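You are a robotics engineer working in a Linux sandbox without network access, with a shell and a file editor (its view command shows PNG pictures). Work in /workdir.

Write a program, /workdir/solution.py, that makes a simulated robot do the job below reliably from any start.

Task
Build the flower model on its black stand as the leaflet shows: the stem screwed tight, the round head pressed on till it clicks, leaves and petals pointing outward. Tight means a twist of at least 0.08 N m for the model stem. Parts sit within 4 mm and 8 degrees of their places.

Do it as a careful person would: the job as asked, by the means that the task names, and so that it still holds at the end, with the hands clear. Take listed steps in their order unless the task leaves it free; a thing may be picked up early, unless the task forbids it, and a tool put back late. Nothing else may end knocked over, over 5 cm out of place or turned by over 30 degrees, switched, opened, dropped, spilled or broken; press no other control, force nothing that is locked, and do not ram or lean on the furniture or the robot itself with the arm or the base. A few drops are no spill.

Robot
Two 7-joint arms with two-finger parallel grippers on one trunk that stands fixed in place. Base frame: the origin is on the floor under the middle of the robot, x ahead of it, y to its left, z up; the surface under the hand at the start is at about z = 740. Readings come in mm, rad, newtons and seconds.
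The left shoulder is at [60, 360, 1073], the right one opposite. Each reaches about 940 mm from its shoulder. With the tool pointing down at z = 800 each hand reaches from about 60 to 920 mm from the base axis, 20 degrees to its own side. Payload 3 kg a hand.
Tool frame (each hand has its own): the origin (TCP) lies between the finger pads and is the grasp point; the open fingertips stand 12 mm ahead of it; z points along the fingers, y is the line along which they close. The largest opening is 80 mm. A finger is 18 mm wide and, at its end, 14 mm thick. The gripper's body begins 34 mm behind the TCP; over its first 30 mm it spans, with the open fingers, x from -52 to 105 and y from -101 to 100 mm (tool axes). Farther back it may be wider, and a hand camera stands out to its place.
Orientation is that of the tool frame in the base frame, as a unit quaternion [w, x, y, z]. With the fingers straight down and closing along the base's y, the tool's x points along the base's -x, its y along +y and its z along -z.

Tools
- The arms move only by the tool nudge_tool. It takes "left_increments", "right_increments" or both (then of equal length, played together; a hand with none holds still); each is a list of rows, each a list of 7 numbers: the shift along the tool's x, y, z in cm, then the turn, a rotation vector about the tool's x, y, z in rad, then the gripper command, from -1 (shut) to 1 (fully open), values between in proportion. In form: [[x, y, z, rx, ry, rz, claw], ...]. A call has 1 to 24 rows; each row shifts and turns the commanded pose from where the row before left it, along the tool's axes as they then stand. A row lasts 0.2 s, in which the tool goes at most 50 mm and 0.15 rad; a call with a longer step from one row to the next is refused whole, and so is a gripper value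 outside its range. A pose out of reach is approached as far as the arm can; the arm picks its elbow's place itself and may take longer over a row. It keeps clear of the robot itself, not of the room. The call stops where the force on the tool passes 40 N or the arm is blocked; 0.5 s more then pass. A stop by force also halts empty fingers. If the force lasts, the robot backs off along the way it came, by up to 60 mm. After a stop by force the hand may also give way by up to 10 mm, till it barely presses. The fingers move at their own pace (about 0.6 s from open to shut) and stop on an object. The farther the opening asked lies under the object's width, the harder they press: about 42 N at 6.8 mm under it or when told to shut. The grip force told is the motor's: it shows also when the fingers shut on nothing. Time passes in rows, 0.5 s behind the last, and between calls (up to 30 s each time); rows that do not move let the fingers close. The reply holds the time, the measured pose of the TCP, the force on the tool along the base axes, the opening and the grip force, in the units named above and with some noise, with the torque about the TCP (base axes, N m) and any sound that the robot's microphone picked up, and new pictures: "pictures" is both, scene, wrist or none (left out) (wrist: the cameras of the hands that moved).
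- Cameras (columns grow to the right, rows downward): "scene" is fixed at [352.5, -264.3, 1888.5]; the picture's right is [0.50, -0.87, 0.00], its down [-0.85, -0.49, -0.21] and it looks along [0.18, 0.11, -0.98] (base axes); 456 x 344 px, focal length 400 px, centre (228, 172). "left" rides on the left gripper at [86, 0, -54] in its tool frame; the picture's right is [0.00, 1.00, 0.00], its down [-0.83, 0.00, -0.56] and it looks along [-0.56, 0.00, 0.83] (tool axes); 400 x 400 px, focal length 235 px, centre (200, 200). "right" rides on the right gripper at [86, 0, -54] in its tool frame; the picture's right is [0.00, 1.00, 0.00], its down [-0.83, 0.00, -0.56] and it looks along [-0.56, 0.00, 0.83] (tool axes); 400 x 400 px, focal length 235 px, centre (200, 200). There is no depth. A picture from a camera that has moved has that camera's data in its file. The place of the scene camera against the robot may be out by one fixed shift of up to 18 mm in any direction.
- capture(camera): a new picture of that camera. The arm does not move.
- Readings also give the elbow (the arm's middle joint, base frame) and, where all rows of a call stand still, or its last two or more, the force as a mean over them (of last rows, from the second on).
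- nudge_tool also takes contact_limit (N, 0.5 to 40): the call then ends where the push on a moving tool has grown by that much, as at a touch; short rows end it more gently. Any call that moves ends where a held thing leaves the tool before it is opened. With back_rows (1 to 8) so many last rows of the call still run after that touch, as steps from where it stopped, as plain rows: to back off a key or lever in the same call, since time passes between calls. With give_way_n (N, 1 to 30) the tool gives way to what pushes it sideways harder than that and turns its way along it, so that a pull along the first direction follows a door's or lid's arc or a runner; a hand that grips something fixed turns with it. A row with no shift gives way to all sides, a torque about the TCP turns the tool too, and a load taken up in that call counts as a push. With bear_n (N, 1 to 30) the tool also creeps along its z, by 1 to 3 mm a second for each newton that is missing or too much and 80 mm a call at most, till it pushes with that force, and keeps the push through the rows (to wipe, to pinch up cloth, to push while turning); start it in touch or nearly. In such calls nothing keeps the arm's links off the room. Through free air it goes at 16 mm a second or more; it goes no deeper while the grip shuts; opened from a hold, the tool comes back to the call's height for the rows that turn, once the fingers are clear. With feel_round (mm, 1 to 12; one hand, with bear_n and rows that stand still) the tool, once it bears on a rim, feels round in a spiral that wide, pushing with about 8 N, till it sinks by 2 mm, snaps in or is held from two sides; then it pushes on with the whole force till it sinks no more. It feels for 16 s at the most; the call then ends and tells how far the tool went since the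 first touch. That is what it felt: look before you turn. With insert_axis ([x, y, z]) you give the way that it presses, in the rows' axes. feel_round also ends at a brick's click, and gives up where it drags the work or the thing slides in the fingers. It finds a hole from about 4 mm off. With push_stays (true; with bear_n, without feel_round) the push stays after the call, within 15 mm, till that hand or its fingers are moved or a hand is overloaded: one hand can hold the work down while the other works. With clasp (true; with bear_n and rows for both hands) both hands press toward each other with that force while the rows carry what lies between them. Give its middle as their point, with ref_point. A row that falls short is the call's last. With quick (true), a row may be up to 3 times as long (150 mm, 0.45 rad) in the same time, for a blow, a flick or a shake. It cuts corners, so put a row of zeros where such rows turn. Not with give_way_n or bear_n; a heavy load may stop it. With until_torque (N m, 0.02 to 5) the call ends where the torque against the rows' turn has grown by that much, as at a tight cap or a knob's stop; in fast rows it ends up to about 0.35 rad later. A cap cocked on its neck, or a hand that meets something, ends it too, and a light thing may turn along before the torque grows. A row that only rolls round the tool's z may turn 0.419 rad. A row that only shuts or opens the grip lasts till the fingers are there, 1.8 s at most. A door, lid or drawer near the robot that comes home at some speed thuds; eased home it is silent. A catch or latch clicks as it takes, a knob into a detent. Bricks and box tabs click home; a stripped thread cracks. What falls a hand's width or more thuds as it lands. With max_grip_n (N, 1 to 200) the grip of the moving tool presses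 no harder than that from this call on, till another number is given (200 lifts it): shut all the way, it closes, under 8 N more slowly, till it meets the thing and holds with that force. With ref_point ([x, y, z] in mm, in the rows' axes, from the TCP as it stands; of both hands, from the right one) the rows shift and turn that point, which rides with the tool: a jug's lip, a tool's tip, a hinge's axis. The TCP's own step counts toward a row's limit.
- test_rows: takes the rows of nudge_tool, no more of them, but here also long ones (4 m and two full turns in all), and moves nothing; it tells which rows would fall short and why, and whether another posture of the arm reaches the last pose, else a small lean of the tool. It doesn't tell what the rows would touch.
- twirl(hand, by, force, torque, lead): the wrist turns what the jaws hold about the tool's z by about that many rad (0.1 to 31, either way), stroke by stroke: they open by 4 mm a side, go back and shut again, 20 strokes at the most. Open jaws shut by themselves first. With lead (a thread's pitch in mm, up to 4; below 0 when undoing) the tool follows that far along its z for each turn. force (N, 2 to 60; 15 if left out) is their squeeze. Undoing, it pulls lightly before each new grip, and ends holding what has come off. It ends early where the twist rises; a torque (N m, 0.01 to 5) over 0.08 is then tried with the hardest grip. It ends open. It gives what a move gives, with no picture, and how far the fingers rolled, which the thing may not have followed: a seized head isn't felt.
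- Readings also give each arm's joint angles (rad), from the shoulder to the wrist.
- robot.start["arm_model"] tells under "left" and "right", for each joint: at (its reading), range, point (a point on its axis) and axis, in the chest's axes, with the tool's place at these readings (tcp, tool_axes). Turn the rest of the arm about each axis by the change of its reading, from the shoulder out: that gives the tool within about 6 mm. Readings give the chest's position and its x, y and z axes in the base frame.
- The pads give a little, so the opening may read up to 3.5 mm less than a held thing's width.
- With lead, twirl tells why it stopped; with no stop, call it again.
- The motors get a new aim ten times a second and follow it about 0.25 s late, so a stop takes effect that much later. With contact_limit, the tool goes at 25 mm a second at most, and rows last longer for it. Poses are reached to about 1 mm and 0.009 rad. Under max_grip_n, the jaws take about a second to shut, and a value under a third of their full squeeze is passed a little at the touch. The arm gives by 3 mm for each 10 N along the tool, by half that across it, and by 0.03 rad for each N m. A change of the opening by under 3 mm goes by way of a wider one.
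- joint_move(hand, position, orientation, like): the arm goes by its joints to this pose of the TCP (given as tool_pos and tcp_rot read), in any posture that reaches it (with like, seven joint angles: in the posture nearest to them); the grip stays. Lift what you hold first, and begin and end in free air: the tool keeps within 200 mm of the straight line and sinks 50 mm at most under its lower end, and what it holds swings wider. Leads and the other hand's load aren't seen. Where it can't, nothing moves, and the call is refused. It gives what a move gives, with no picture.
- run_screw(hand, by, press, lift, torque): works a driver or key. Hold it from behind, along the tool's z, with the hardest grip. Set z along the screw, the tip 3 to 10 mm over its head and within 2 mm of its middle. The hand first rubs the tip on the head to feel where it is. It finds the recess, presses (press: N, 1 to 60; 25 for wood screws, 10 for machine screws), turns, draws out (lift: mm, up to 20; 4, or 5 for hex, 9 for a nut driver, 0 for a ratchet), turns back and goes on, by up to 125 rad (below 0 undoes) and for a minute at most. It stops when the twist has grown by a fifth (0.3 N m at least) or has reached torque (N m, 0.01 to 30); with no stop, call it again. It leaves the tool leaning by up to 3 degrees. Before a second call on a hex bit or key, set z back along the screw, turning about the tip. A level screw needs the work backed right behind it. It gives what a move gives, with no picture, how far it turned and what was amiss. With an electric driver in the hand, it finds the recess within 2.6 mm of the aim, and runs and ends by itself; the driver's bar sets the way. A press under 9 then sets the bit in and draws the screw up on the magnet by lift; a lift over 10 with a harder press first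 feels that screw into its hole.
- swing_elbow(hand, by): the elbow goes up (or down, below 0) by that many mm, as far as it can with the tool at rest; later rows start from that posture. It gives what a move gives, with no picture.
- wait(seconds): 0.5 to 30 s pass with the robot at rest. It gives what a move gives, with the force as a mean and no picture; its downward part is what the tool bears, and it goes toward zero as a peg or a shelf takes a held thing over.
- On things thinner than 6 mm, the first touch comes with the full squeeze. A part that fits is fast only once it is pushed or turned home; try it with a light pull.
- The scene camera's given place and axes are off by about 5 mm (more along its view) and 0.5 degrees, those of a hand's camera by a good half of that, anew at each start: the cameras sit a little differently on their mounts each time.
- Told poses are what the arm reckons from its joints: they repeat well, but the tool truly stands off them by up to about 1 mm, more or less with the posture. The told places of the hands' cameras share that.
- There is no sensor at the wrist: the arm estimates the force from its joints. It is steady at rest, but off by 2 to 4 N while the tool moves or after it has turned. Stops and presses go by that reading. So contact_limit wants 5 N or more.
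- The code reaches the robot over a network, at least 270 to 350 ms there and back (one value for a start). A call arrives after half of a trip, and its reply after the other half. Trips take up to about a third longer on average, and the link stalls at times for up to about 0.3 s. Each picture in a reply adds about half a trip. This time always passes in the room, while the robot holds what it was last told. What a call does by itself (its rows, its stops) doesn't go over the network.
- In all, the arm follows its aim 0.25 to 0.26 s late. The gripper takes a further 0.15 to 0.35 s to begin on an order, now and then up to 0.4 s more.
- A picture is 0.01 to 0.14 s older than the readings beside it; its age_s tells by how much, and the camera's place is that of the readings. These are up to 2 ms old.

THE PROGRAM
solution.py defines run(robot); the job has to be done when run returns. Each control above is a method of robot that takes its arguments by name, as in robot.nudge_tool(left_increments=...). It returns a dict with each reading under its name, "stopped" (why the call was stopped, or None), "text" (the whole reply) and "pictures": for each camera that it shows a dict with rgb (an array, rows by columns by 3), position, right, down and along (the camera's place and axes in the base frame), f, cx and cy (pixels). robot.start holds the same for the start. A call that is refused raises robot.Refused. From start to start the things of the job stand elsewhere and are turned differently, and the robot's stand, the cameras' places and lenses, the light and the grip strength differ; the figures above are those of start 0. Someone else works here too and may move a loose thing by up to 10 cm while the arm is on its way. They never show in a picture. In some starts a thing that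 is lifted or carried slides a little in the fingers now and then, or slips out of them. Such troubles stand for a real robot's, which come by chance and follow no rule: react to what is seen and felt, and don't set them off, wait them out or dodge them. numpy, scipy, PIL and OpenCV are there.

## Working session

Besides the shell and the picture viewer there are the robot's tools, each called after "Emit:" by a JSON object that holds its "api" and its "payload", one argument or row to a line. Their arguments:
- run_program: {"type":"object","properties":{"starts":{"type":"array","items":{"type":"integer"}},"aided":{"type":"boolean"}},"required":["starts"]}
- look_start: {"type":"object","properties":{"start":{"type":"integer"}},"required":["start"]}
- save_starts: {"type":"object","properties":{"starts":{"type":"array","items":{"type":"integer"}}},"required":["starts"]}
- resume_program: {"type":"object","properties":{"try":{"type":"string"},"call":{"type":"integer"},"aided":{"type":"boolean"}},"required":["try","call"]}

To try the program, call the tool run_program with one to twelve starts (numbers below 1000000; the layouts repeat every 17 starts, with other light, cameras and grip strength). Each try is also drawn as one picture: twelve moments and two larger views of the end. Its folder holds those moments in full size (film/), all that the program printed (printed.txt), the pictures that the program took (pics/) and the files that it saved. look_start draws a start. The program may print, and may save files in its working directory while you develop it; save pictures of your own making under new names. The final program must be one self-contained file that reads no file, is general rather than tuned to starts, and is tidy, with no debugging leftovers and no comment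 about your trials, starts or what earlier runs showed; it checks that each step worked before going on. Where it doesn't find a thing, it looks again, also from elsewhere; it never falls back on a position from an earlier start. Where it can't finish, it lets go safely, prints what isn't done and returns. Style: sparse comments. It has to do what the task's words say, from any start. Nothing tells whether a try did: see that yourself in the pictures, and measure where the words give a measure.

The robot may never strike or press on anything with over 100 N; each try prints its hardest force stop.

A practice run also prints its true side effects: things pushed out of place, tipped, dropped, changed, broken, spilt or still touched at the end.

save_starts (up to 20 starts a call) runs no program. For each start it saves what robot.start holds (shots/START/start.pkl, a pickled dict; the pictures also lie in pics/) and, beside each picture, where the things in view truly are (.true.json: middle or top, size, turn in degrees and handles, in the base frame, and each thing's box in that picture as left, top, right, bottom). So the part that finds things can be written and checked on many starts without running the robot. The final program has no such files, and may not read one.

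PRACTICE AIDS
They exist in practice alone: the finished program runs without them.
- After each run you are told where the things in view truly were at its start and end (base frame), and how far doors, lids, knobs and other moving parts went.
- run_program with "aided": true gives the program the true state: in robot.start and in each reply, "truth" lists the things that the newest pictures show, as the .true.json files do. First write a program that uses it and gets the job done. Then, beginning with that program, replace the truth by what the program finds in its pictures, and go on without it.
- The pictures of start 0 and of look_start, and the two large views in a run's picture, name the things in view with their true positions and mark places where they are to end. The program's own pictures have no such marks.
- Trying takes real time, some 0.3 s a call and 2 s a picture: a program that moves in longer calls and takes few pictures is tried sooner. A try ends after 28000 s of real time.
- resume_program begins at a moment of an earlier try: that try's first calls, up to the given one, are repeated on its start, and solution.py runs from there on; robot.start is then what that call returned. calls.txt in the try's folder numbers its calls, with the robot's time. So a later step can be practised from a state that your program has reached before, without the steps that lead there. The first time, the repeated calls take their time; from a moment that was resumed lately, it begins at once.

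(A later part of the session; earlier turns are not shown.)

```bash
cd /workdir && cat src/g_plan.py src/h_survey.py
```

```text
# ---------------------------------------------------------------- choosing grips

Grip = namedtuple("Grip", "T width cost final")
Stop = namedtuple("Stop", "cost hand grip T place opening what q", defaults=[None] * 7)
NO_STOP = Stop(np.inf)
NO_PLAN = np.inf, None
COST = itemgetter(0)

ENTRY = {"leaf": 12, "stem": 13, "sepal": 30, "head": 13, "pod": 24, "petal": 12, "stamen": 11, "stigma": 11}
HOVER = 60
MAX_LEAN = 62 * DEG


@lru_cache(None)
def grips(kind):
    """Tool poses in a part's frame; a final grip serves for fitting the part."""
    flips, across, behind = (0, 180), (60, 75, 90, 105, 120), range(-200, -89, 20)
    families = {  # height on the part, how far ahead of the TCP, width, leans, turns, cost, final
        "leaf": [(19, 3.5, 19.4, range(-50, 31, 10), flips, 0, True),
                 (24, 3.5, 19.4, range(-60, 31, 10), flips, 1, True),
                 (-6, 6, 18, behind, flips, 2, False)],
        "petal": [(20, 3.5, 13.4, range(-40, 31, 10), flips, 0, True),
                  (24, 3.5, 13.4, range(-60, 31, 10), flips, 0.5, True),
                  (26, 3.5, 13.4, range(-15, 11, 5), flips, 1.2, True),
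                  (28, 3.5, 13.4, range(-20, 11, 5), flips, 3, True),
                  (-6, 6, 12, behind, flips, 2, False)],
        "stem": [(74, 3.5, 18, [0], [0], 0, True),
                 (66, 5.5, 18, (45, 57, 90), flips, 0, False),
                 (48, 4.5, 18, (57, 75, 95, 115, 135), flips, 0.5, False),
                 (30, 3.5, 18, (*across, 135), flips, 0.5, False),
                 (7, 3.5, 27.6, (95, 125), flips, 2, False)],
        "sepal": [(16.5, 3.5, 26, [0], range(0, 72, 18), 0, True),
                  (17.5, 3.5, 26, (-15, 15), flips, 1.5, True)],
        "head": [(12, 3.5, 13.8, [0], range(0, 72, 18), 0, True),
                 (15, 3.5, 13.8, (-20, 20), flips, 1.5, True)],
        "pod": [(20, 3.5, 26.8, (0, 20, 40, 55), flips, 0, True),
                (29, 3.5, 26.8, [0], [0], 2, True),
                (9, 3.5, 26.8, (90, 120, 150, 180), flips, 2, False)],
        "stamen": [(58, 3.5, 12, (0, 20, 35, 50), flips, 0, True),
                   (24, 8, 5.2, across, flips, 2, False)],
        "stigma": [(45, 3.5, 17.8, (0, 20), flips, 0, True),
                   (45, 8.5, 17.8, [58], flips, 2, True),
                   (45, 5, 17.8, [86], flips, 1, False),
                   (17, 7, 6.8, (*across, 86), flips, 1, False)],
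    }
    found = []
    for z, ahead, width, leans, turns, cost, final in families[kind]:
        for lean, turn in grid(leans, turns) * DEG:
            sine, cosine = abs(np.sin(lean)), abs(np.cos(lean))
            # across a lying part, the fingers' corners reach equally far past its axis at any lean
            back = 12 - (12 - ahead - 9 * cosine) / sine if kind in ROUND and not final and sine > 0.6 else ahead
            T = shift(z=z) @ ry(lean) @ rz(turn) @ DOWN @ shift(z=-back)
            X = carry(inv(T), SHAPES[kind].cloud(2)[0])
            blade_hides_seat = kind in BLADED and T[0, 0] > 0
            if palm_gap(X) > 2 and finger_gap(X, width) > -0.5:
                found.append(Grip(T, width, cost + final * (lean ** 2 + blade_hides_seat), final))
    return sorted(found, key=lambda grip: grip.cost)


@lru_cache(None)
def spins(kind):
    """The turns about its axis that leave a part looking the same."""
    return [rz(a * DEG) for a in range(0, 360, 18 if kind in ROUND else 360 if kind in BLADED else 72)]


def levelled(part):
    """A round part's pose, turned about its axis till its y is level."""
    return part.T @ rz(np.arctan2(part.T[2, 1], part.T[2, 0])) if part.kind in ROUND else part.T


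def skews(part):
    """Yaws and rolls by which the hand may be off its grip: a lying part turns as the fingers close."""
    if tilt_of(part.T) < 12 * DEG or part.kind in ("sepal", "head"):
        return [(0, 0)]
    return [(0, 0), (-0.5, 0), (0.5, 0)] + [(0, -0.2), (0, 0.2)] * (part.kind in BLADED)


def lean_of(tool):
    return np.pi - tilt_of(tool)


def tightness(gap):
    return np.inf if gap < 0.7 else 2.5 / min(gap, 8) - 2.5 / 8


class Planner:
    """Finds where to take a part and where to fit it, with a hand-over or a set-down between if need be."""

    def __init__(self, driver, parts, shunned=(), to_come=(), slack=7):
        self.arms, self.wall, self.kind = driver.arms, driver.wall, parts[0].kind
        self.shunned, self.slack = shunned, slack
        bodies = driver.things() + list(to_come)
        self.room_without = lru_cache(None)(lambda part: Room([b for b in bodies if b is not part], self.wall))
        self.room = self.room_without(None)
        if parts[0].hand:
            self.grips = grips(self.kind) + [parts[0].grip]
            self.takes = [Stop(0, parts[0].hand, parts[0].grip, driver.tools[parts[0].hand])]
        else:
            self.grips = grips(self.kind)
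            self.takes = self.stops(self.grips, [(part, levelled(part), *skew) for part in parts for skew in skews(part)],
                                    self.taking)

    def stops(self, among, places, price):
        """The best stop for each hand and grip, unless it costs far more than another."""
        found = [NO_STOP]
        for grip in among:
            for hand in HANDS:
                found.append(self.best(hand, grip, places, price, min(map(COST, found)) + self.slack))
        return [stop for stop in found if stop.hand]

    def best(self, hand, grip, places, price, limit=np.inf):
        """The cheapest stop over the part's spins and the places (what, pose, the hand's yaw and roll off the grip)."""
        options, best = [], Stop(limit)
        for what, place, yaw, roll in places:
            askew = pose(place[:3, 3]) @ rz(yaw) @ pose(-place[:3, 3]) @ place
            for S in spins(self.kind):
                T = pose((place @ S @ grip.T)[:3, 3], askew @ S @ grip.T @ rx(roll))
                if lean_of(T) < MAX_LEAN:
                    failures = sum(s.hand == hand and within(s.T, T, 12, 25) for s in self.shunned)
                    cost = grip.cost / 2 + lean_of(T) ** 2 + 7 * abs(yaw) + 16 * abs(roll) + 1.5 * failures
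                    options.append(Stop(cost, hand, grip, T, place @ S, grip.width + 10 + 25 * abs(yaw), what))
        for stop in sorted(options, key=COST):
            if stop.cost >= best.cost - 0.02:
                break
            if stop.cost + self.arms[hand].postures(stop.T, self.wall)[1].min(initial=np.inf) < best.cost:
                gap, path = price(stop)
                found = stop.cost + tightness(gap) < best.cost and self.arms[hand].follow(path, self.wall)
                if found and self.room.link_gap(self.arms[hand].forward(found[0][1])[1]) > 5:
                    best = min(best, stop._replace(cost=stop.cost + tightness(gap) + found[1], q=found[0][0]), key=COST)
        return best

    def taking(self, stop):
        """The least gap and the path for taking a part up or setting it down."""
        room, mesh, T = self.room_without(stop.what), SHAPES[self.kind], stop.T
        X = carry(inv(T) @ stop.place, mesh.cloud(3)[0])
        gaps = [room.hand_gap(T, stop.opening)]
        if gaps[0] > 0:
            gaps += [2 * finger_gap(X + d * UP, stop.opening) for d in (0, 12, 24, 36)]
        if min(gaps) > 0:
            gaps += [room.hand_gap(T @ shift(z=-d), stop.opening) for d in (20, HOVER)]
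            gaps += [room.hand_gap(shift(z=d) @ T, stop.grip.width) for d in (25, 50)]
            gaps += [room.body_gap(mesh, shift(z=d) @ T @ inv(stop.grip.T)) - 2 for d in (25, 50)]
        return min(gaps), [T @ shift(z=-HOVER), T, shift(z=50) @ T]

    def fitting(self, stop):
        path = [shift(z=ENTRY[self.kind] + 45) @ stop.T, stop.T, stop.T @ shift(z=-45)]
        return min(self.room.hand_gap(T, stop.grip.width + 7) for T in path + [shift(z=20) @ stop.T]), path

    def passing(self, giver, given, taken):
        """The cost and both hands' stops for passing the part in mid air."""
        taker, best, part = OTHER[giver], NO_PLAN, SHAPES[self.kind].cloud(3)[0]
        for S in [np.eye(4)] + [rz(np.pi)] * (self.kind in ROUND):
            A, B = given.T, S @ taken.T
            if (A[:3, 2] @ B[:3, 2] > 0.35 or hands_gap(inv(A) @ B, given.width, taken.width) < 3
                    or any(finger_gap(carry(inv(g.T @ shift(z=-d)), part), g.width + 10) < 2
                           for g in (given, taken) for d in (15, 30))):
                continue
            y = unit(A[:3, 2] - B[:3, 2]) * (1 if giver == "right" else -1)
            z = -unit(A[:3, 2] + B[:3, 2] + 1e-3 * A[:3, 0])
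            for x, side, height, yaw, pitch in grid([420, 540], [0, -200, 120], [150, 240, 340], [0, -0.6, 0.6], [0, -0.6]):
                H = shift(x, side, TABLE + height) @ rz(yaw) @ ry(pitch) @ pose(R=np.array([np.cross(y, z), y, z]))
                cost = height / 150 + lean_of(H @ A) ** 2 + 1.5 * sum(within(s.T, H @ A, 12, 25) for s in self.shunned)
                stops, limbs = [], []
                for hand, grip, T in ((giver, given, H @ A), (taker, taken, H @ B)):
                    found = cost < best[0] and self.arms[hand].follow([T, T @ shift(z=-HOVER)], self.wall)
                    if not found:
                        break
                    cost += found[1]
                    stops.append(Stop(found[1], hand, grip, T, H, grip.width + 10, q=found[0][hand == taker]))
                    limbs.append(self.arms[hand].forward(found[0][0]))
                if len(stops) == 2 and cost < best[0]:
                    gaps = [min(self.room.hand_gap(T, 40), self.room.link_gap(balls)) for T, balls in limbs]
                    links = (cdist(limbs[0][1], limbs[1][1]) - Arm.BALLS - Arm.BALLS[:, None]).min()
                    if min(*gaps, links, self.room.body_gap(SHAPES[self.kind], H)) > 30:
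                        best = cost, stops
        return best

    def clear_spots(self):
        """Bare places on the table: between the arms, on the left and on the right."""
        spots = grid(np.arange(380, 700, 15), np.arange(-560, 340, 15), [TABLE])
        margin = cKDTree(self.room.X[:, :2]).query(spots[:, :2])[0] - SHAPES[self.kind].radius
        worth = np.where(margin > 8, np.minimum(margin, 70), -1e3)
        return [spots[np.argmax(worth - 0.25 * norm(spots[:, :2] - (500, y)))] for y in (0, 250, -380)]

    def setting_down(self, puts=()):
        """The best way to lay the part where one of the puts can take it up, or else between the arms."""
        best, spots, stands = NO_PLAN, self.clear_spots(), self.kind in ("stem", "sepal", "head", "pod")
        for rest in rests(self.kind)[not stands:]:
            def suited(stops):
                leans = [min(lean_of(rest @ S @ s.grip.T) for S in spins(self.kind)) for s in stops]
                ranked = sorted([(s.cost + 3 * lean ** 2, s) for s, lean in zip(stops, leans) if lean < MAX_LEAN], key=COST)
                return [s for hand in HANDS for s in [s for _, s in ranked if s.hand == hand][:3]]

            def visit(stop, place):
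                there = self.best(stop.hand, stop.grip, [(None, place, 0, 0)], self.taking)
                return stop.cost + there.cost, [stop, there]

            before, after = suited(self.takes), suited(puts)
            for rank, yaw in grid(range(3), range(0, 360, 360 if rest[2, 2] > 0.999 else 60)):
                place = pose(spots[rank]) @ rz(yaw * DEG) @ rest
                onward = min([visit(stop, place)[0] for stop in after if before] + [40 + 3 * rank + 3 * tilt_of(rest)])
                if onward < best[0]:
                    cost, stops = min([NO_PLAN] + [visit(stop, place) for stop in before], key=COST)
                    best = min(best, (cost + onward, stops), key=COST)
        return best

    def plan(self, base, seat):
        """The stops that bring a part to its seat, or at least to a better place; None if there are none."""
        puts = self.stops([g for g in self.grips if g.final], [((base, seat), base.T @ seat, 0, 0)], self.fitting)
        pairs = sorted([(a.cost + b.cost, [a, b]) for a in self.takes for b in puts], key=COST)
        best = next((pair for pair in pairs for a, b in [pair[1]] if a.hand == b.hand and a.grip is b.grip), NO_PLAN)
        if pairs and pairs[0][0] + 4 < best[0]:
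            cost, stops = self.setting_down(puts)
            best = min(best, (cost + 3, stops), key=COST)
        for cost, (a, b) in pairs:
            if a.hand != b.hand and cost + 7 < best[0]:
                extra, stops = self.passing(a.hand, a.grip, b.grip)
                if cost + extra + 4 < best[0]:
                    best = cost + extra + 4, [a, *stops, b]
        return best[1]


# ---------------------------------------------------------------- looking round

CORE = ("stand", "stem", "head")
PLAY = {"stand": (0.3, 0.05), "stem": (0.2, 0.1), "head": (0.3, [0.2, 0.2, 0.7]), "sepal": (0.3, 1), "pod": (0.3, 0.5)}


def misfit(part):
    """How far a fitted part is from its seat, in mm and rad."""
    T = inv(part.base.T @ part.seat) @ part.T
    return norm(T[:3, 3]), tilt_of(T) if part.kind in ROUND else norm(rotvec(T))


class Surveyor(Driver):
    """Finds the things on the table and how the cameras sit on the hands."""

    sweeps = 0

    def look(self, hand, T):
        """A view from a tool pose; none if the arm cannot get there."""
        found = self.arms[hand].follow([T], self.wall)
        if found and found[1] < 2.5 and self.room().hand_gap(T, 80) > 25:
            with suppress(Trouble):
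                self.go(hand, found[0][0])
                return [self.view(hand)]
        return []

    def sweep(self):
        """Views of the whole table, each time from other places."""
        views, (ahead, aside, rise) = [], ((0, 0, 0), (-50, -30, 30), (50, -60, 50))[self.sweeps % 3]
        self.sweeps += 1
        for hand, inner, outer in (("left", 30, 280), ("right", -210, -480)):
            for x, y, dip in ((420, inner, 74), (600, inner, 64), (510, (inner + outer) / 2, 70),
                              (600, outer, 64), (420, outer, 74)):
                views += self.look(hand, sight((x + ahead, y + aside, TABLE + 330 + rise), 0, dip * DEG))
        return views

    def circle(self, hand, middle, headings, dip, far):
        """Views of a point from several sides."""
        views = []
        for heading in np.multiply(headings, DEG):
            along = (rz(heading) @ ry(dip * DEG))[:3, 0]
            views += self.look(hand, sight(middle - far * along, heading, dip * DEG))
        with suppress(Trouble):
            self.park(hand)
        return views

    def survey(self):
        """Finds everything afresh and calibrates the cameras on it."""
        views = [self.view(hand) for hand in HANDS] + self.sweep()
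        for hand in HANDS:
            self.lenses[hand].balance([v for v in views if v.hand == hand])
        self.fixtures = find_leaflet(views)
        self.built = find_slabs(views, ["stand"], self.fixtures)
        if not self.built or not self.fixtures and self.sweeps < 3:
            self.built = []
            raise Trouble("the stand or the leaflet was not found")
        self.wall = find_wall(views)
        self.fixtures += find_slabs(views, ["board", "rack"], self.fixtures)
        slabs = {b: FLAT for b in self.things() if b.kind in SLABS}
        fit(slabs, views, self.things(), (6, 4, 3), 0.3, self.lenses.values())
        self.loose = find_parts(views, self.things())
        note(self, "first")
        for hand in HANDS:
            handy = np.array([500, self.arms[hand].shoulder[1] / 2 - 80, TABLE])
            nearest = min((b.middle() for b in self.built + self.loose), key=lambda X: norm(X - handy))
            views += self.circle(hand, (handy + nearest) / 2, (-135, -75, 75, 135), 56, 240)
        free = slabs | {part: spread(4, 5) for part in self.loose}
        fit(free, views, self.things(), (6, 4, 2), 0.3, self.lenses.values())
        note(self, "calibrated", [b.kind for b in self.loose] if len(self.loose) != 17 else "")

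    def place_model(self, T):
        change = T @ inv(self.built[0].T)
        for body in self.built:
            body.T = change @ body.T

    def gauge(self, views, wobble, doubtful=()):
        """Fits the model, and a part in hand, to the views; False if the model is not where it was."""
        stand = self.built[0]
        self.place_model(pose((*stand.T[:2, 3], TABLE)) @ rz(yaw_of(stand.T)))
        before = [body.T for body in self.built]
        free = {b: spread(3, 4) if b in doubtful else spread(*PLAY.get(b.kind, (0.3, 2))) for b in self.built}
        free |= {part: spread(1.5, 4, inv(part.T)) for part in self.held.values() if len(views) == 2}
        fit(free, views, self.things(), (8, 5, 3, 2), wobble, joined=self.built)
        if sum((body.match - 0.55) * body.seen for body in self.built) > 0:
            return True
        for body, T in zip(self.built, before):
            body.T = T
        return False

    def find_model(self, views):
        """Looks for a stand that has been moved."""
        for stand in find_slabs(views, ["stand"], self.fixtures):
            self.place_model(min(stand.T, stand.T @ rz(np.pi), key=lambda T: apart(T, self.built[0].T)[1]))

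    def seated(self, part, views, mm, degrees):
        found, shown = np.sum([coloured(part, view, self.built + view.hands()) for view in views], 0)
        length, angle = misfit(part)
        note(self, "seated", part.kind, found, shown, part.match, length, angle / DEG)
        return found > 0.3 * shown - 0.05 and (part.match > 0.4 or part.seen < 30) and length < mm and angle < degrees * DEG

    def inspect(self):
        """Looks the model over from several sides and writes off the parts that are not in their seats."""
        middle = self.built[0].T[:3, 3] + UP * max(body.T[2, 3] - TABLE for body in self.built) * 0.8
        views = [self.view(hand) for hand in HANDS]
        for hand, side in zip(HANDS, (-1, 1)):
            views += self.circle(hand, middle, (15 * side, 65 * side, 115 * side), 42, 290)
        dropped_in = [body for body in self.built if body.kind not in CORE]
        if not self.gauge(views, 1.5, dropped_in):
            self.find_model(views)
            if not self.gauge(views, 1.5, dropped_in):
                raise Trouble("the stand was not found again")
        for part in [part for part in dropped_in if not self.seated(part, views, 4.5, 10)]:
            self.built.remove(part)
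            if part.match > 0.6:
                self.loose.append(part)
        return views

    def resurvey(self):
        """Checks the model and finds the loose parts afresh."""
        views = self.inspect() + self.sweep()
        for body in [b for b in self.fixtures if b.kind in SLABS]:
            fit({body: FLAT}, views, self.things(), (4, 2))
        if any(b.kind in SLABS and b.match < 0.35 for b in self.fixtures):
            self.fixtures = [b for b in self.fixtures if b.kind not in SLABS]
            self.fixtures += find_slabs(views, ["board", "rack"], self.fixtures)
        for part in self.loose:
            fit({part: spread(2, 3)}, [v for v in views if v.inside(v.project(part.middle()))], self.things(), (4, 2))
        self.loose = [part for part in self.loose if part.match > 0.7]
        self.loose += find_parts(views, self.things())
        note(self, "resurvey", [(b.kind, *b.middle().round().tolist(), round(tilt_of(b.T) / DEG), round(float(b.match), 2)) for b in self.loose[-3:]])
```

```bash
cd /workdir && cat src/e_arms.py src/f_robot.py
```

```text
# ---------------------------------------------------------------- the arms and the room they need

class Arm:
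    """Kinematics of one arm; the left one mirrors the right."""

    UPPER, FORE, WRIST = np.array([82.5, 0, 316]), np.array([-82.5, 0, 384]), np.array([-88.0, 0, 207])
    BALLS = np.array([65, 65, 65, 68, 68, 62, 62, 60, 50, 45, 55, 55, 55, 52, 50.0])

    def __init__(self, hand, start):
        model = start["arm_model"][hand]
        self.shoulder = np.add(model["point"][0], start["chest position"])
        self.low, self.high = np.transpose(model["range"])
        self.side = np.sign(model["axis"][0][2])
        self.signs = np.array([self.side, 1] * 3 + [self.side])

    def forward(self, q):
        """The tool's pose, and the middles of the balls that cover the links."""
        a = q * self.signs
        upper = pose(self.shoulder) @ rz(a[0]) @ ry(a[1]) @ rz(a[2])
        elbow = upper @ pose(self.UPPER) @ ry(a[3])
        fore = elbow @ pose(self.FORE) @ rz(a[4])
        tool = fore @ ry(a[5]) @ pose(self.WRIST) @ rz(a[6])
        bulge = [(0, y * self.side, z) for y, z in
                 ((0, -324), (0, -254), (0, -184), (45, -124), (75, -64), (75, 0), (0, 0))]
        return tool, np.vstack([carry(upper, np.outer([120, 220, 300], UP)), carry(elbow, [(0, 55, 0), (0, -55, 0)]),
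                                carry(fore, bulge), carry(tool, np.outer([-212, -165, -130], UP))])

    def postures(self, T, wall):
        """All sound joint angles for a tool pose, each with a cost."""
        last = np.arange(self.low[6] + 0.1, self.high[6] - 0.1, 0.035) * self.side
        last, branch = np.tile(last, 2), np.repeat([1, -1], len(last))
        R = T[:3, :3] @ Rotation.from_euler("z", -last[:, None]).as_matrix()
        wrist = T[:3, 3] - self.shoulder - R @ self.WRIST
        a, b = norm(self.UPPER), norm(self.FORE)
        bend = (norm(wrist) ** 2 - a * a - b * b) / (2 * a * b)
        q4 = 0.467 + np.arccos(np.clip(bend, -1, 1))
        w4 = self.FORE + Rotation.from_euler("y", -q4[:, None]).apply(self.UPPER)
        w6 = np.einsum("nji,nj->ni", R, wrist)
        lean = w4[:, 2] / np.hypot(w6[:, 0], w6[:, 2])
        ok = (bend < 0.975) & (abs(lean) < 1)
        if not ok.any():
            return np.zeros((0, 7)), np.zeros(0)
        R, q4, w4, w6, last = R[ok], q4[ok], w4[ok], w6[ok], last[ok]
        q6 = wrap(branch[ok] * np.arccos(lean[ok]) - np.arctan2(w6[:, 0], w6[:, 2]))
        q5 = wrap(np.arctan2(0, w4[:, 0]) - np.arctan2(w6[:, 1], np.cos(q6) * w6[:, 0] + np.sin(q6) * w6[:, 2]))
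        R = R @ Rotation.from_euler("YZY", -np.c_[q6, q5, q4]).as_matrix()
        flip = np.where(R[:, 2, 0] < 0, 1, -1)
        q = np.c_[np.arctan2(flip * R[:, 1, 2], flip * R[:, 0, 2]), flip * np.arccos(np.clip(R[:, 2, 2], -1, 1)),
                  np.arctan2(flip * R[:, 2, 1], -flip * R[:, 2, 0]), q4, q5, q6, last] * self.signs
        slack = np.minimum(q - self.low, self.high - q)
        room = wall - (self.shoulder[1] + R[:, 1] @ self.UPPER + 55 * abs(R[:, 1, 1]) + 68)
        cost = (8 * R[:, 2, 1] ** 2 + 0.3 * q[:, 2] ** 2 + 0.25 * q[:, 4] ** 2 + 0.02 * (q[:, 6] + 0.8) ** 2
                + (np.maximum(0.45 - slack, 0) ** 2).sum(1) * 12 + np.maximum(1.2 - q4, 0) ** 2 * 8
                + np.maximum(1 - room / 60, 0) ** 2 * 3)
        ok = (slack.min(1) > 0.1) & (room > 12) & (abs(q[:, 4]) < 2) & (abs(R[:, 2, 1]) < 0.75)
        return q[ok], cost[ok]

    def follow(self, poses, wall, like=None):
        """The best postures for poses passed in one go, and their cost; None if there are none."""
        options = []
        for T in poses:
            options.append(self.postures(T, wall))
            if not len(options[-1][0]):
                return None
        chain, total = [options[0][0]], options[0][1]
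        if like is not None:
            total = total + 50 * norm(chain[0] - like) ** 2
        for q, cost in options[1:]:
            gap = cdist(chain[-1], q)
            chain.append(q[gap.argmin(1)])
            total = total + cost[gap.argmin(1)] + np.where(gap.min(1) > 1.0, np.inf, 0)
        best = np.argmin(total)
        return ([q[best] for q in chain], total[best] / len(poses)) if np.isfinite(total[best]) else None


def boxes(*spans):
    spans = np.array(spans, float).reshape(-1, 3, 2)
    return spans.mean(2), np.ptp(spans, axis=2) / 2


FINGER_BOXES = boxes((-9, 9, 0, 14.5, -6, 12), (-9.5, 9.5, 8, 20, -14, -6), (-10.5, 10.5, 10, 25.5, -36, -14))
PALM_BOXES = boxes((-19, 19, -101, 101, -44, -34), (-30, 30, -103, 103, -160, -44), (-52, -28, -18, 18, -81, -43),
                   (28, 85, -6, 6, -100, -68), (-48, 48, -48, 48, -260, -105))
CAMERA_BOXES = boxes((-18, 18, -12.5, 12.5, -27, 1))
CORNERS = grid([-1, 1], [-1, 1], [-1, 1])


def box_gap(x, y, z, middle, half):
    """The least distance of points from boxes; below 0 inside them."""
    if not len(x):
        return np.inf
    dx, dy, dz = [abs(v - middle[:, i, None]) - half[:, i, None] for i, v in enumerate((x, y, z))]
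    deepest = np.maximum(np.maximum(dx, dy), dz).min()
    return deepest if deepest < 0 else np.sqrt(sum(np.maximum(d, 0) ** 2 for d in (dx, dy, dz)).min())


def finger_gap(X, width):
    x, y, z = X[(abs(X[:, 0]) < 45) & (abs(X[:, 1]) < 100) & (abs(X[:, 2] + 12) < 60)].T
    return box_gap(x, abs(y) - width / 2, z, *FINGER_BOXES)


def palm_gap(X):
    X = X[(abs(X[:, 0] - 25) < 115) & (abs(X[:, 1]) < 140) & (X[:, 2] < 2)]
    return min(box_gap(*X.T, *PALM_BOXES), box_gap(*carry(inv(CAMERA), X).T, *CAMERA_BOXES))


@lru_cache(256)
def hand_corners(width):
    finger, palm, camera = [(middle[:, None] + half[:, None] * CORNERS).reshape(-1, 3)
                            for middle, half in (FINGER_BOXES, PALM_BOXES, CAMERA_BOXES)]
    finger = finger + [0, width / 2, 0]
    return np.vstack([finger, finger * [1, -1, 1], palm, carry(CAMERA, camera)])


def hands_gap(T, width, other_width):
    """The least distance between two hands that hold one part; T is the second in the first's frame."""
    X = np.vstack([carry(T @ P, mesh.cloud(4)[0]) for mesh, P in hand_shapes(other_width)])
    return min(palm_gap(X), finger_gap(X, width), finger_gap(X, other_width))


def arm_gap(one, other):
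    """The least distance between two arms, each given as (tool pose, ball middles, opening)."""
    ends = []
    for tool, balls, width in (one, other):
        X = np.vstack([balls] + [carry(tool @ T, mesh.cloud(18)[0]) for mesh, T in hand_shapes(width)])
        ends.append((X, np.r_[Arm.BALLS, np.full(len(X) - len(balls), 3)]))
    (A, ra), (B, rb) = ends
    return (cdist(A, B) - ra[:, None] - rb).min()


class Room:
    """What a hand must keep clear of: the table, the wall on the left and the given bodies."""

    def __init__(self, bodies, wall):
        self.wall = wall
        X = np.vstack([np.zeros((1, 3))] + [carry(b.T, b.mesh.cloud(3 if b.mesh.radius < 80 else 6)[0])
                                            for b in bodies])
        self.tree = cKDTree(X)
        self.X = X[np.argsort(-X[:, 2])][:np.sum(X[:, 2] > TABLE + 1)]
        self.depths = -self.X[:, 2]

    def hand_gap(self, T, width):
        corners = carry(T, hand_corners(width))
        low = corners[:, 2].min()
        X = carry(inv(T), self.X[:np.searchsorted(self.depths, 35 - low)])
        return min(low - TABLE, self.wall - corners[:, 1].max(), finger_gap(X, width), palm_gap(X), 35)

    def link_gap(self, balls):
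        return (np.minimum(self.tree.query(balls, distance_upper_bound=150)[0], self.wall - balls[:, 1])
                - Arm.BALLS).min()

    def body_gap(self, mesh, T):
        X = carry(T, mesh.cloud(5)[0])
        return min(self.tree.query(X, distance_upper_bound=60)[0].min(), self.wall - X[:, 1].max(), 60)


# ---------------------------------------------------------------- driving the robot

class Trouble(Exception):
    """A step did not work; it may be tried again."""


class Driver:
    """Keeps the readings and what is known of the room, and moves the arms through it."""

    def __init__(self, robot):
        self.robot = robot
        self.arms = {h: Arm(h, robot.start) for h in HANDS}
        self.lenses = {h: Lens() for h in HANDS}
        self.tools, self.widths, self.joints = {}, {}, {}
        self.read(robot.start)
        self.aims, self.openings = dict(self.tools), dict(self.widths)
        self.fixtures, self.loose, self.built, self.held = [], [], [], {}
        self.wall = self.arms["left"].shoulder[1] + 145

    def read(self, reply):
        self.reply = reply
        for h in HANDS:
            R = Rotation.from_quat(np.roll(reply[h + "_tcp_rot"], -1)).as_matrix()
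            self.tools[h] = pose(reply[h + "_tool_pos"], R)
            self.widths[h] = reply[h + "_gripper_width"]
            self.joints[h] = np.array(reply[h + "_joint angles"])

    def call(self, control, **arguments):
        self.read(getattr(self.robot, control)(**arguments))
        return not self.reply["stopped"]

    def view(self, hand):
        picture = self.robot.capture(camera=hand)["pictures"][hand]
        return View(picture, self.lenses[hand], self.tools, self.widths, hand, self.held.values())

    def line(self, hand, T, step=30.0, rest=0, **options):
        """Moves the tool straight to T; False if it was stopped or fell short."""
        start = self.aims[hand]
        length, angle = apart(start, T)
        n = max(int(np.ceil(max(length / step, angle / 0.12))), 1)
        marks = [blend(start, T, i / n) for i in range(n + 1)] + [T] * rest
        claw = float(np.clip(self.openings[hand] / 40 - 1, -1, 1))
        rows = [np.round(untwist(inv(a) @ b) / [10, 10, 10, 1, 1, 1], 6).tolist() + [claw]
                for a, b in zip(marks, marks[1:])]
        arrived = all(self.call("nudge_tool", **{hand + "_increments": rows[i:i + 24]}, **options)
                      for i in range(0, len(rows), 24)) and within(T, self.tools[hand], 4, 2)
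        self.aims[hand] = T if arrived else self.tools[hand]
        return arrived

    def move(self, hand, T, **options):
        if not self.line(hand, T, **options):
            raise Trouble(f"the {hand} hand did not arrive: {self.reply['stopped'] or 'out of reach'}")

    def jaws(self, hand, opening, force=200):
        self.openings[hand] = opening
        self.line(hand, self.aims[hand], max_grip_n=force)

    def press(self, hand, force, **options):
        """Bears straight down; the arm gives, so its aim ends below the tool."""
        self.line(hand, self.aims[hand], rest=7, bear_n=force, insert_axis=(-self.tools[hand][2, :3]).tolist(), **options)
        self.aims[hand] = shift(z=-0.4 * force) @ self.tools[hand]

    def swing(self, hand, q, splits=2):
        """Moves an arm by its joints, in shorter stages if the whole move is refused."""
        T = self.arms[hand].forward(q)[0]
        quaternion = np.roll(Rotation.from_matrix(T[:3, :3]).as_quat(), 1)
        try:
            arrived = self.call("joint_move", hand=hand, position=T[:3, 3].tolist(),
                                orientation=quaternion.tolist(), like=q.tolist())
        except self.robot.Refused as refusal:
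            if not splits:
                raise Trouble(f"the {hand} arm cannot get there: {refusal}")
            self.swing(hand, (self.joints[hand] + q) / 2, splits - 1)
            return self.swing(hand, q, splits - 1)
        self.aims[hand] = T if within(T, self.tools[hand], 4, 2) else self.tools[hand]
        if not arrived:
            raise Trouble(f"the {hand} arm was stopped: {self.reply['stopped']}")

    def things(self):
        return self.fixtures + self.built + self.loose

    def room(self):
        return Room(self.things(), self.wall)

    def limb(self, hand, q=None):
        return *self.arms[hand].forward(self.joints[hand] if q is None else q), self.widths[hand]

    def gap(self, hand, q, room):
        """How far an arm in a posture, with what it holds, is from the room and the other arm."""
        tool, balls, width = limb = self.limb(hand, q)
        gaps = [room.hand_gap(tool, width), room.link_gap(balls), arm_gap(limb, self.limb(OTHER[hand])) - 15]
        if hand in self.held:
            gaps.append(room.body_gap(self.held[hand].mesh, tool @ self.held[hand].T))
        return min(gaps)

    def home(self, hand):
        arm = self.arms[hand]
        return arm.follow([pose((340, arm.shoulder[1] - 40, TABLE + 330)) @ DOWN], self.wall)[0][0]

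    def route(self, hand, goal):
        """The shortest clear chain of postures to a goal, or None."""
        arm, room = self.arms[hand], self.room()
        gap = lru_cache(None)(lambda q: self.gap(hand, np.array(q), room))

        @lru_cache(None)
        def clear(a, b, margin):
            need = max(min(gap(a) - 3, gap(b) - 3, margin), min(gap(starts[0][0]) - 1, 2))
            steps = np.linspace(a, b, int(norm(np.subtract(a, b) * [1, 1, 1, 1, 0.5, 0.5, 0.3]) / 0.06) + 3)[1:]
            return all(gap(tuple(q)) >= need for q in [*steps[::4], *steps])

        def raised(q):
            chains = [[tuple(q)]]
            for back, up in ((0, 70), (20, 150), (90, 90), (100, 230), (0, 270)):
                found = arm.follow([shift(-back, 0, up) @ arm.forward(q)[0]], self.wall, q)
                chains += [[tuple(q), tuple(found[0][0])]] if found else []
            return chains

        starts, ends, home = raised(self.joints[hand]), raised(goal), tuple(self.home(hand))
        ways = [a + via + b[::-1] for a in starts for b in ends for via in ([], [home])]
        ways.sort(key=lambda way: norm(np.diff(way, axis=0)).sum() + 0.4 * len(way))
        return next((way[1:] for margin in (22, 8) for way in ways
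                     if all(clear(a, b, margin) for a, b in zip(way, way[1:]))), None)

    def go(self, hand, goal, ask_way=True):
        """Takes an arm to a posture; the other arm makes way if it must."""
        if within(self.limb(hand, goal)[0], self.tools[hand], 3, 1.5) and norm(goal - self.joints[hand]) < 0.5:
            return
        way = self.route(hand, goal)
        if not way and ask_way:
            self.park(OTHER[hand])
            way = self.route(hand, goal)
        if not way:
            raise Trouble(f"the {hand} arm finds no clear way")
        for q in way:
            self.swing(hand, np.array(q))

    def park(self, hand):
        self.go(hand, self.home(hand), False)
```

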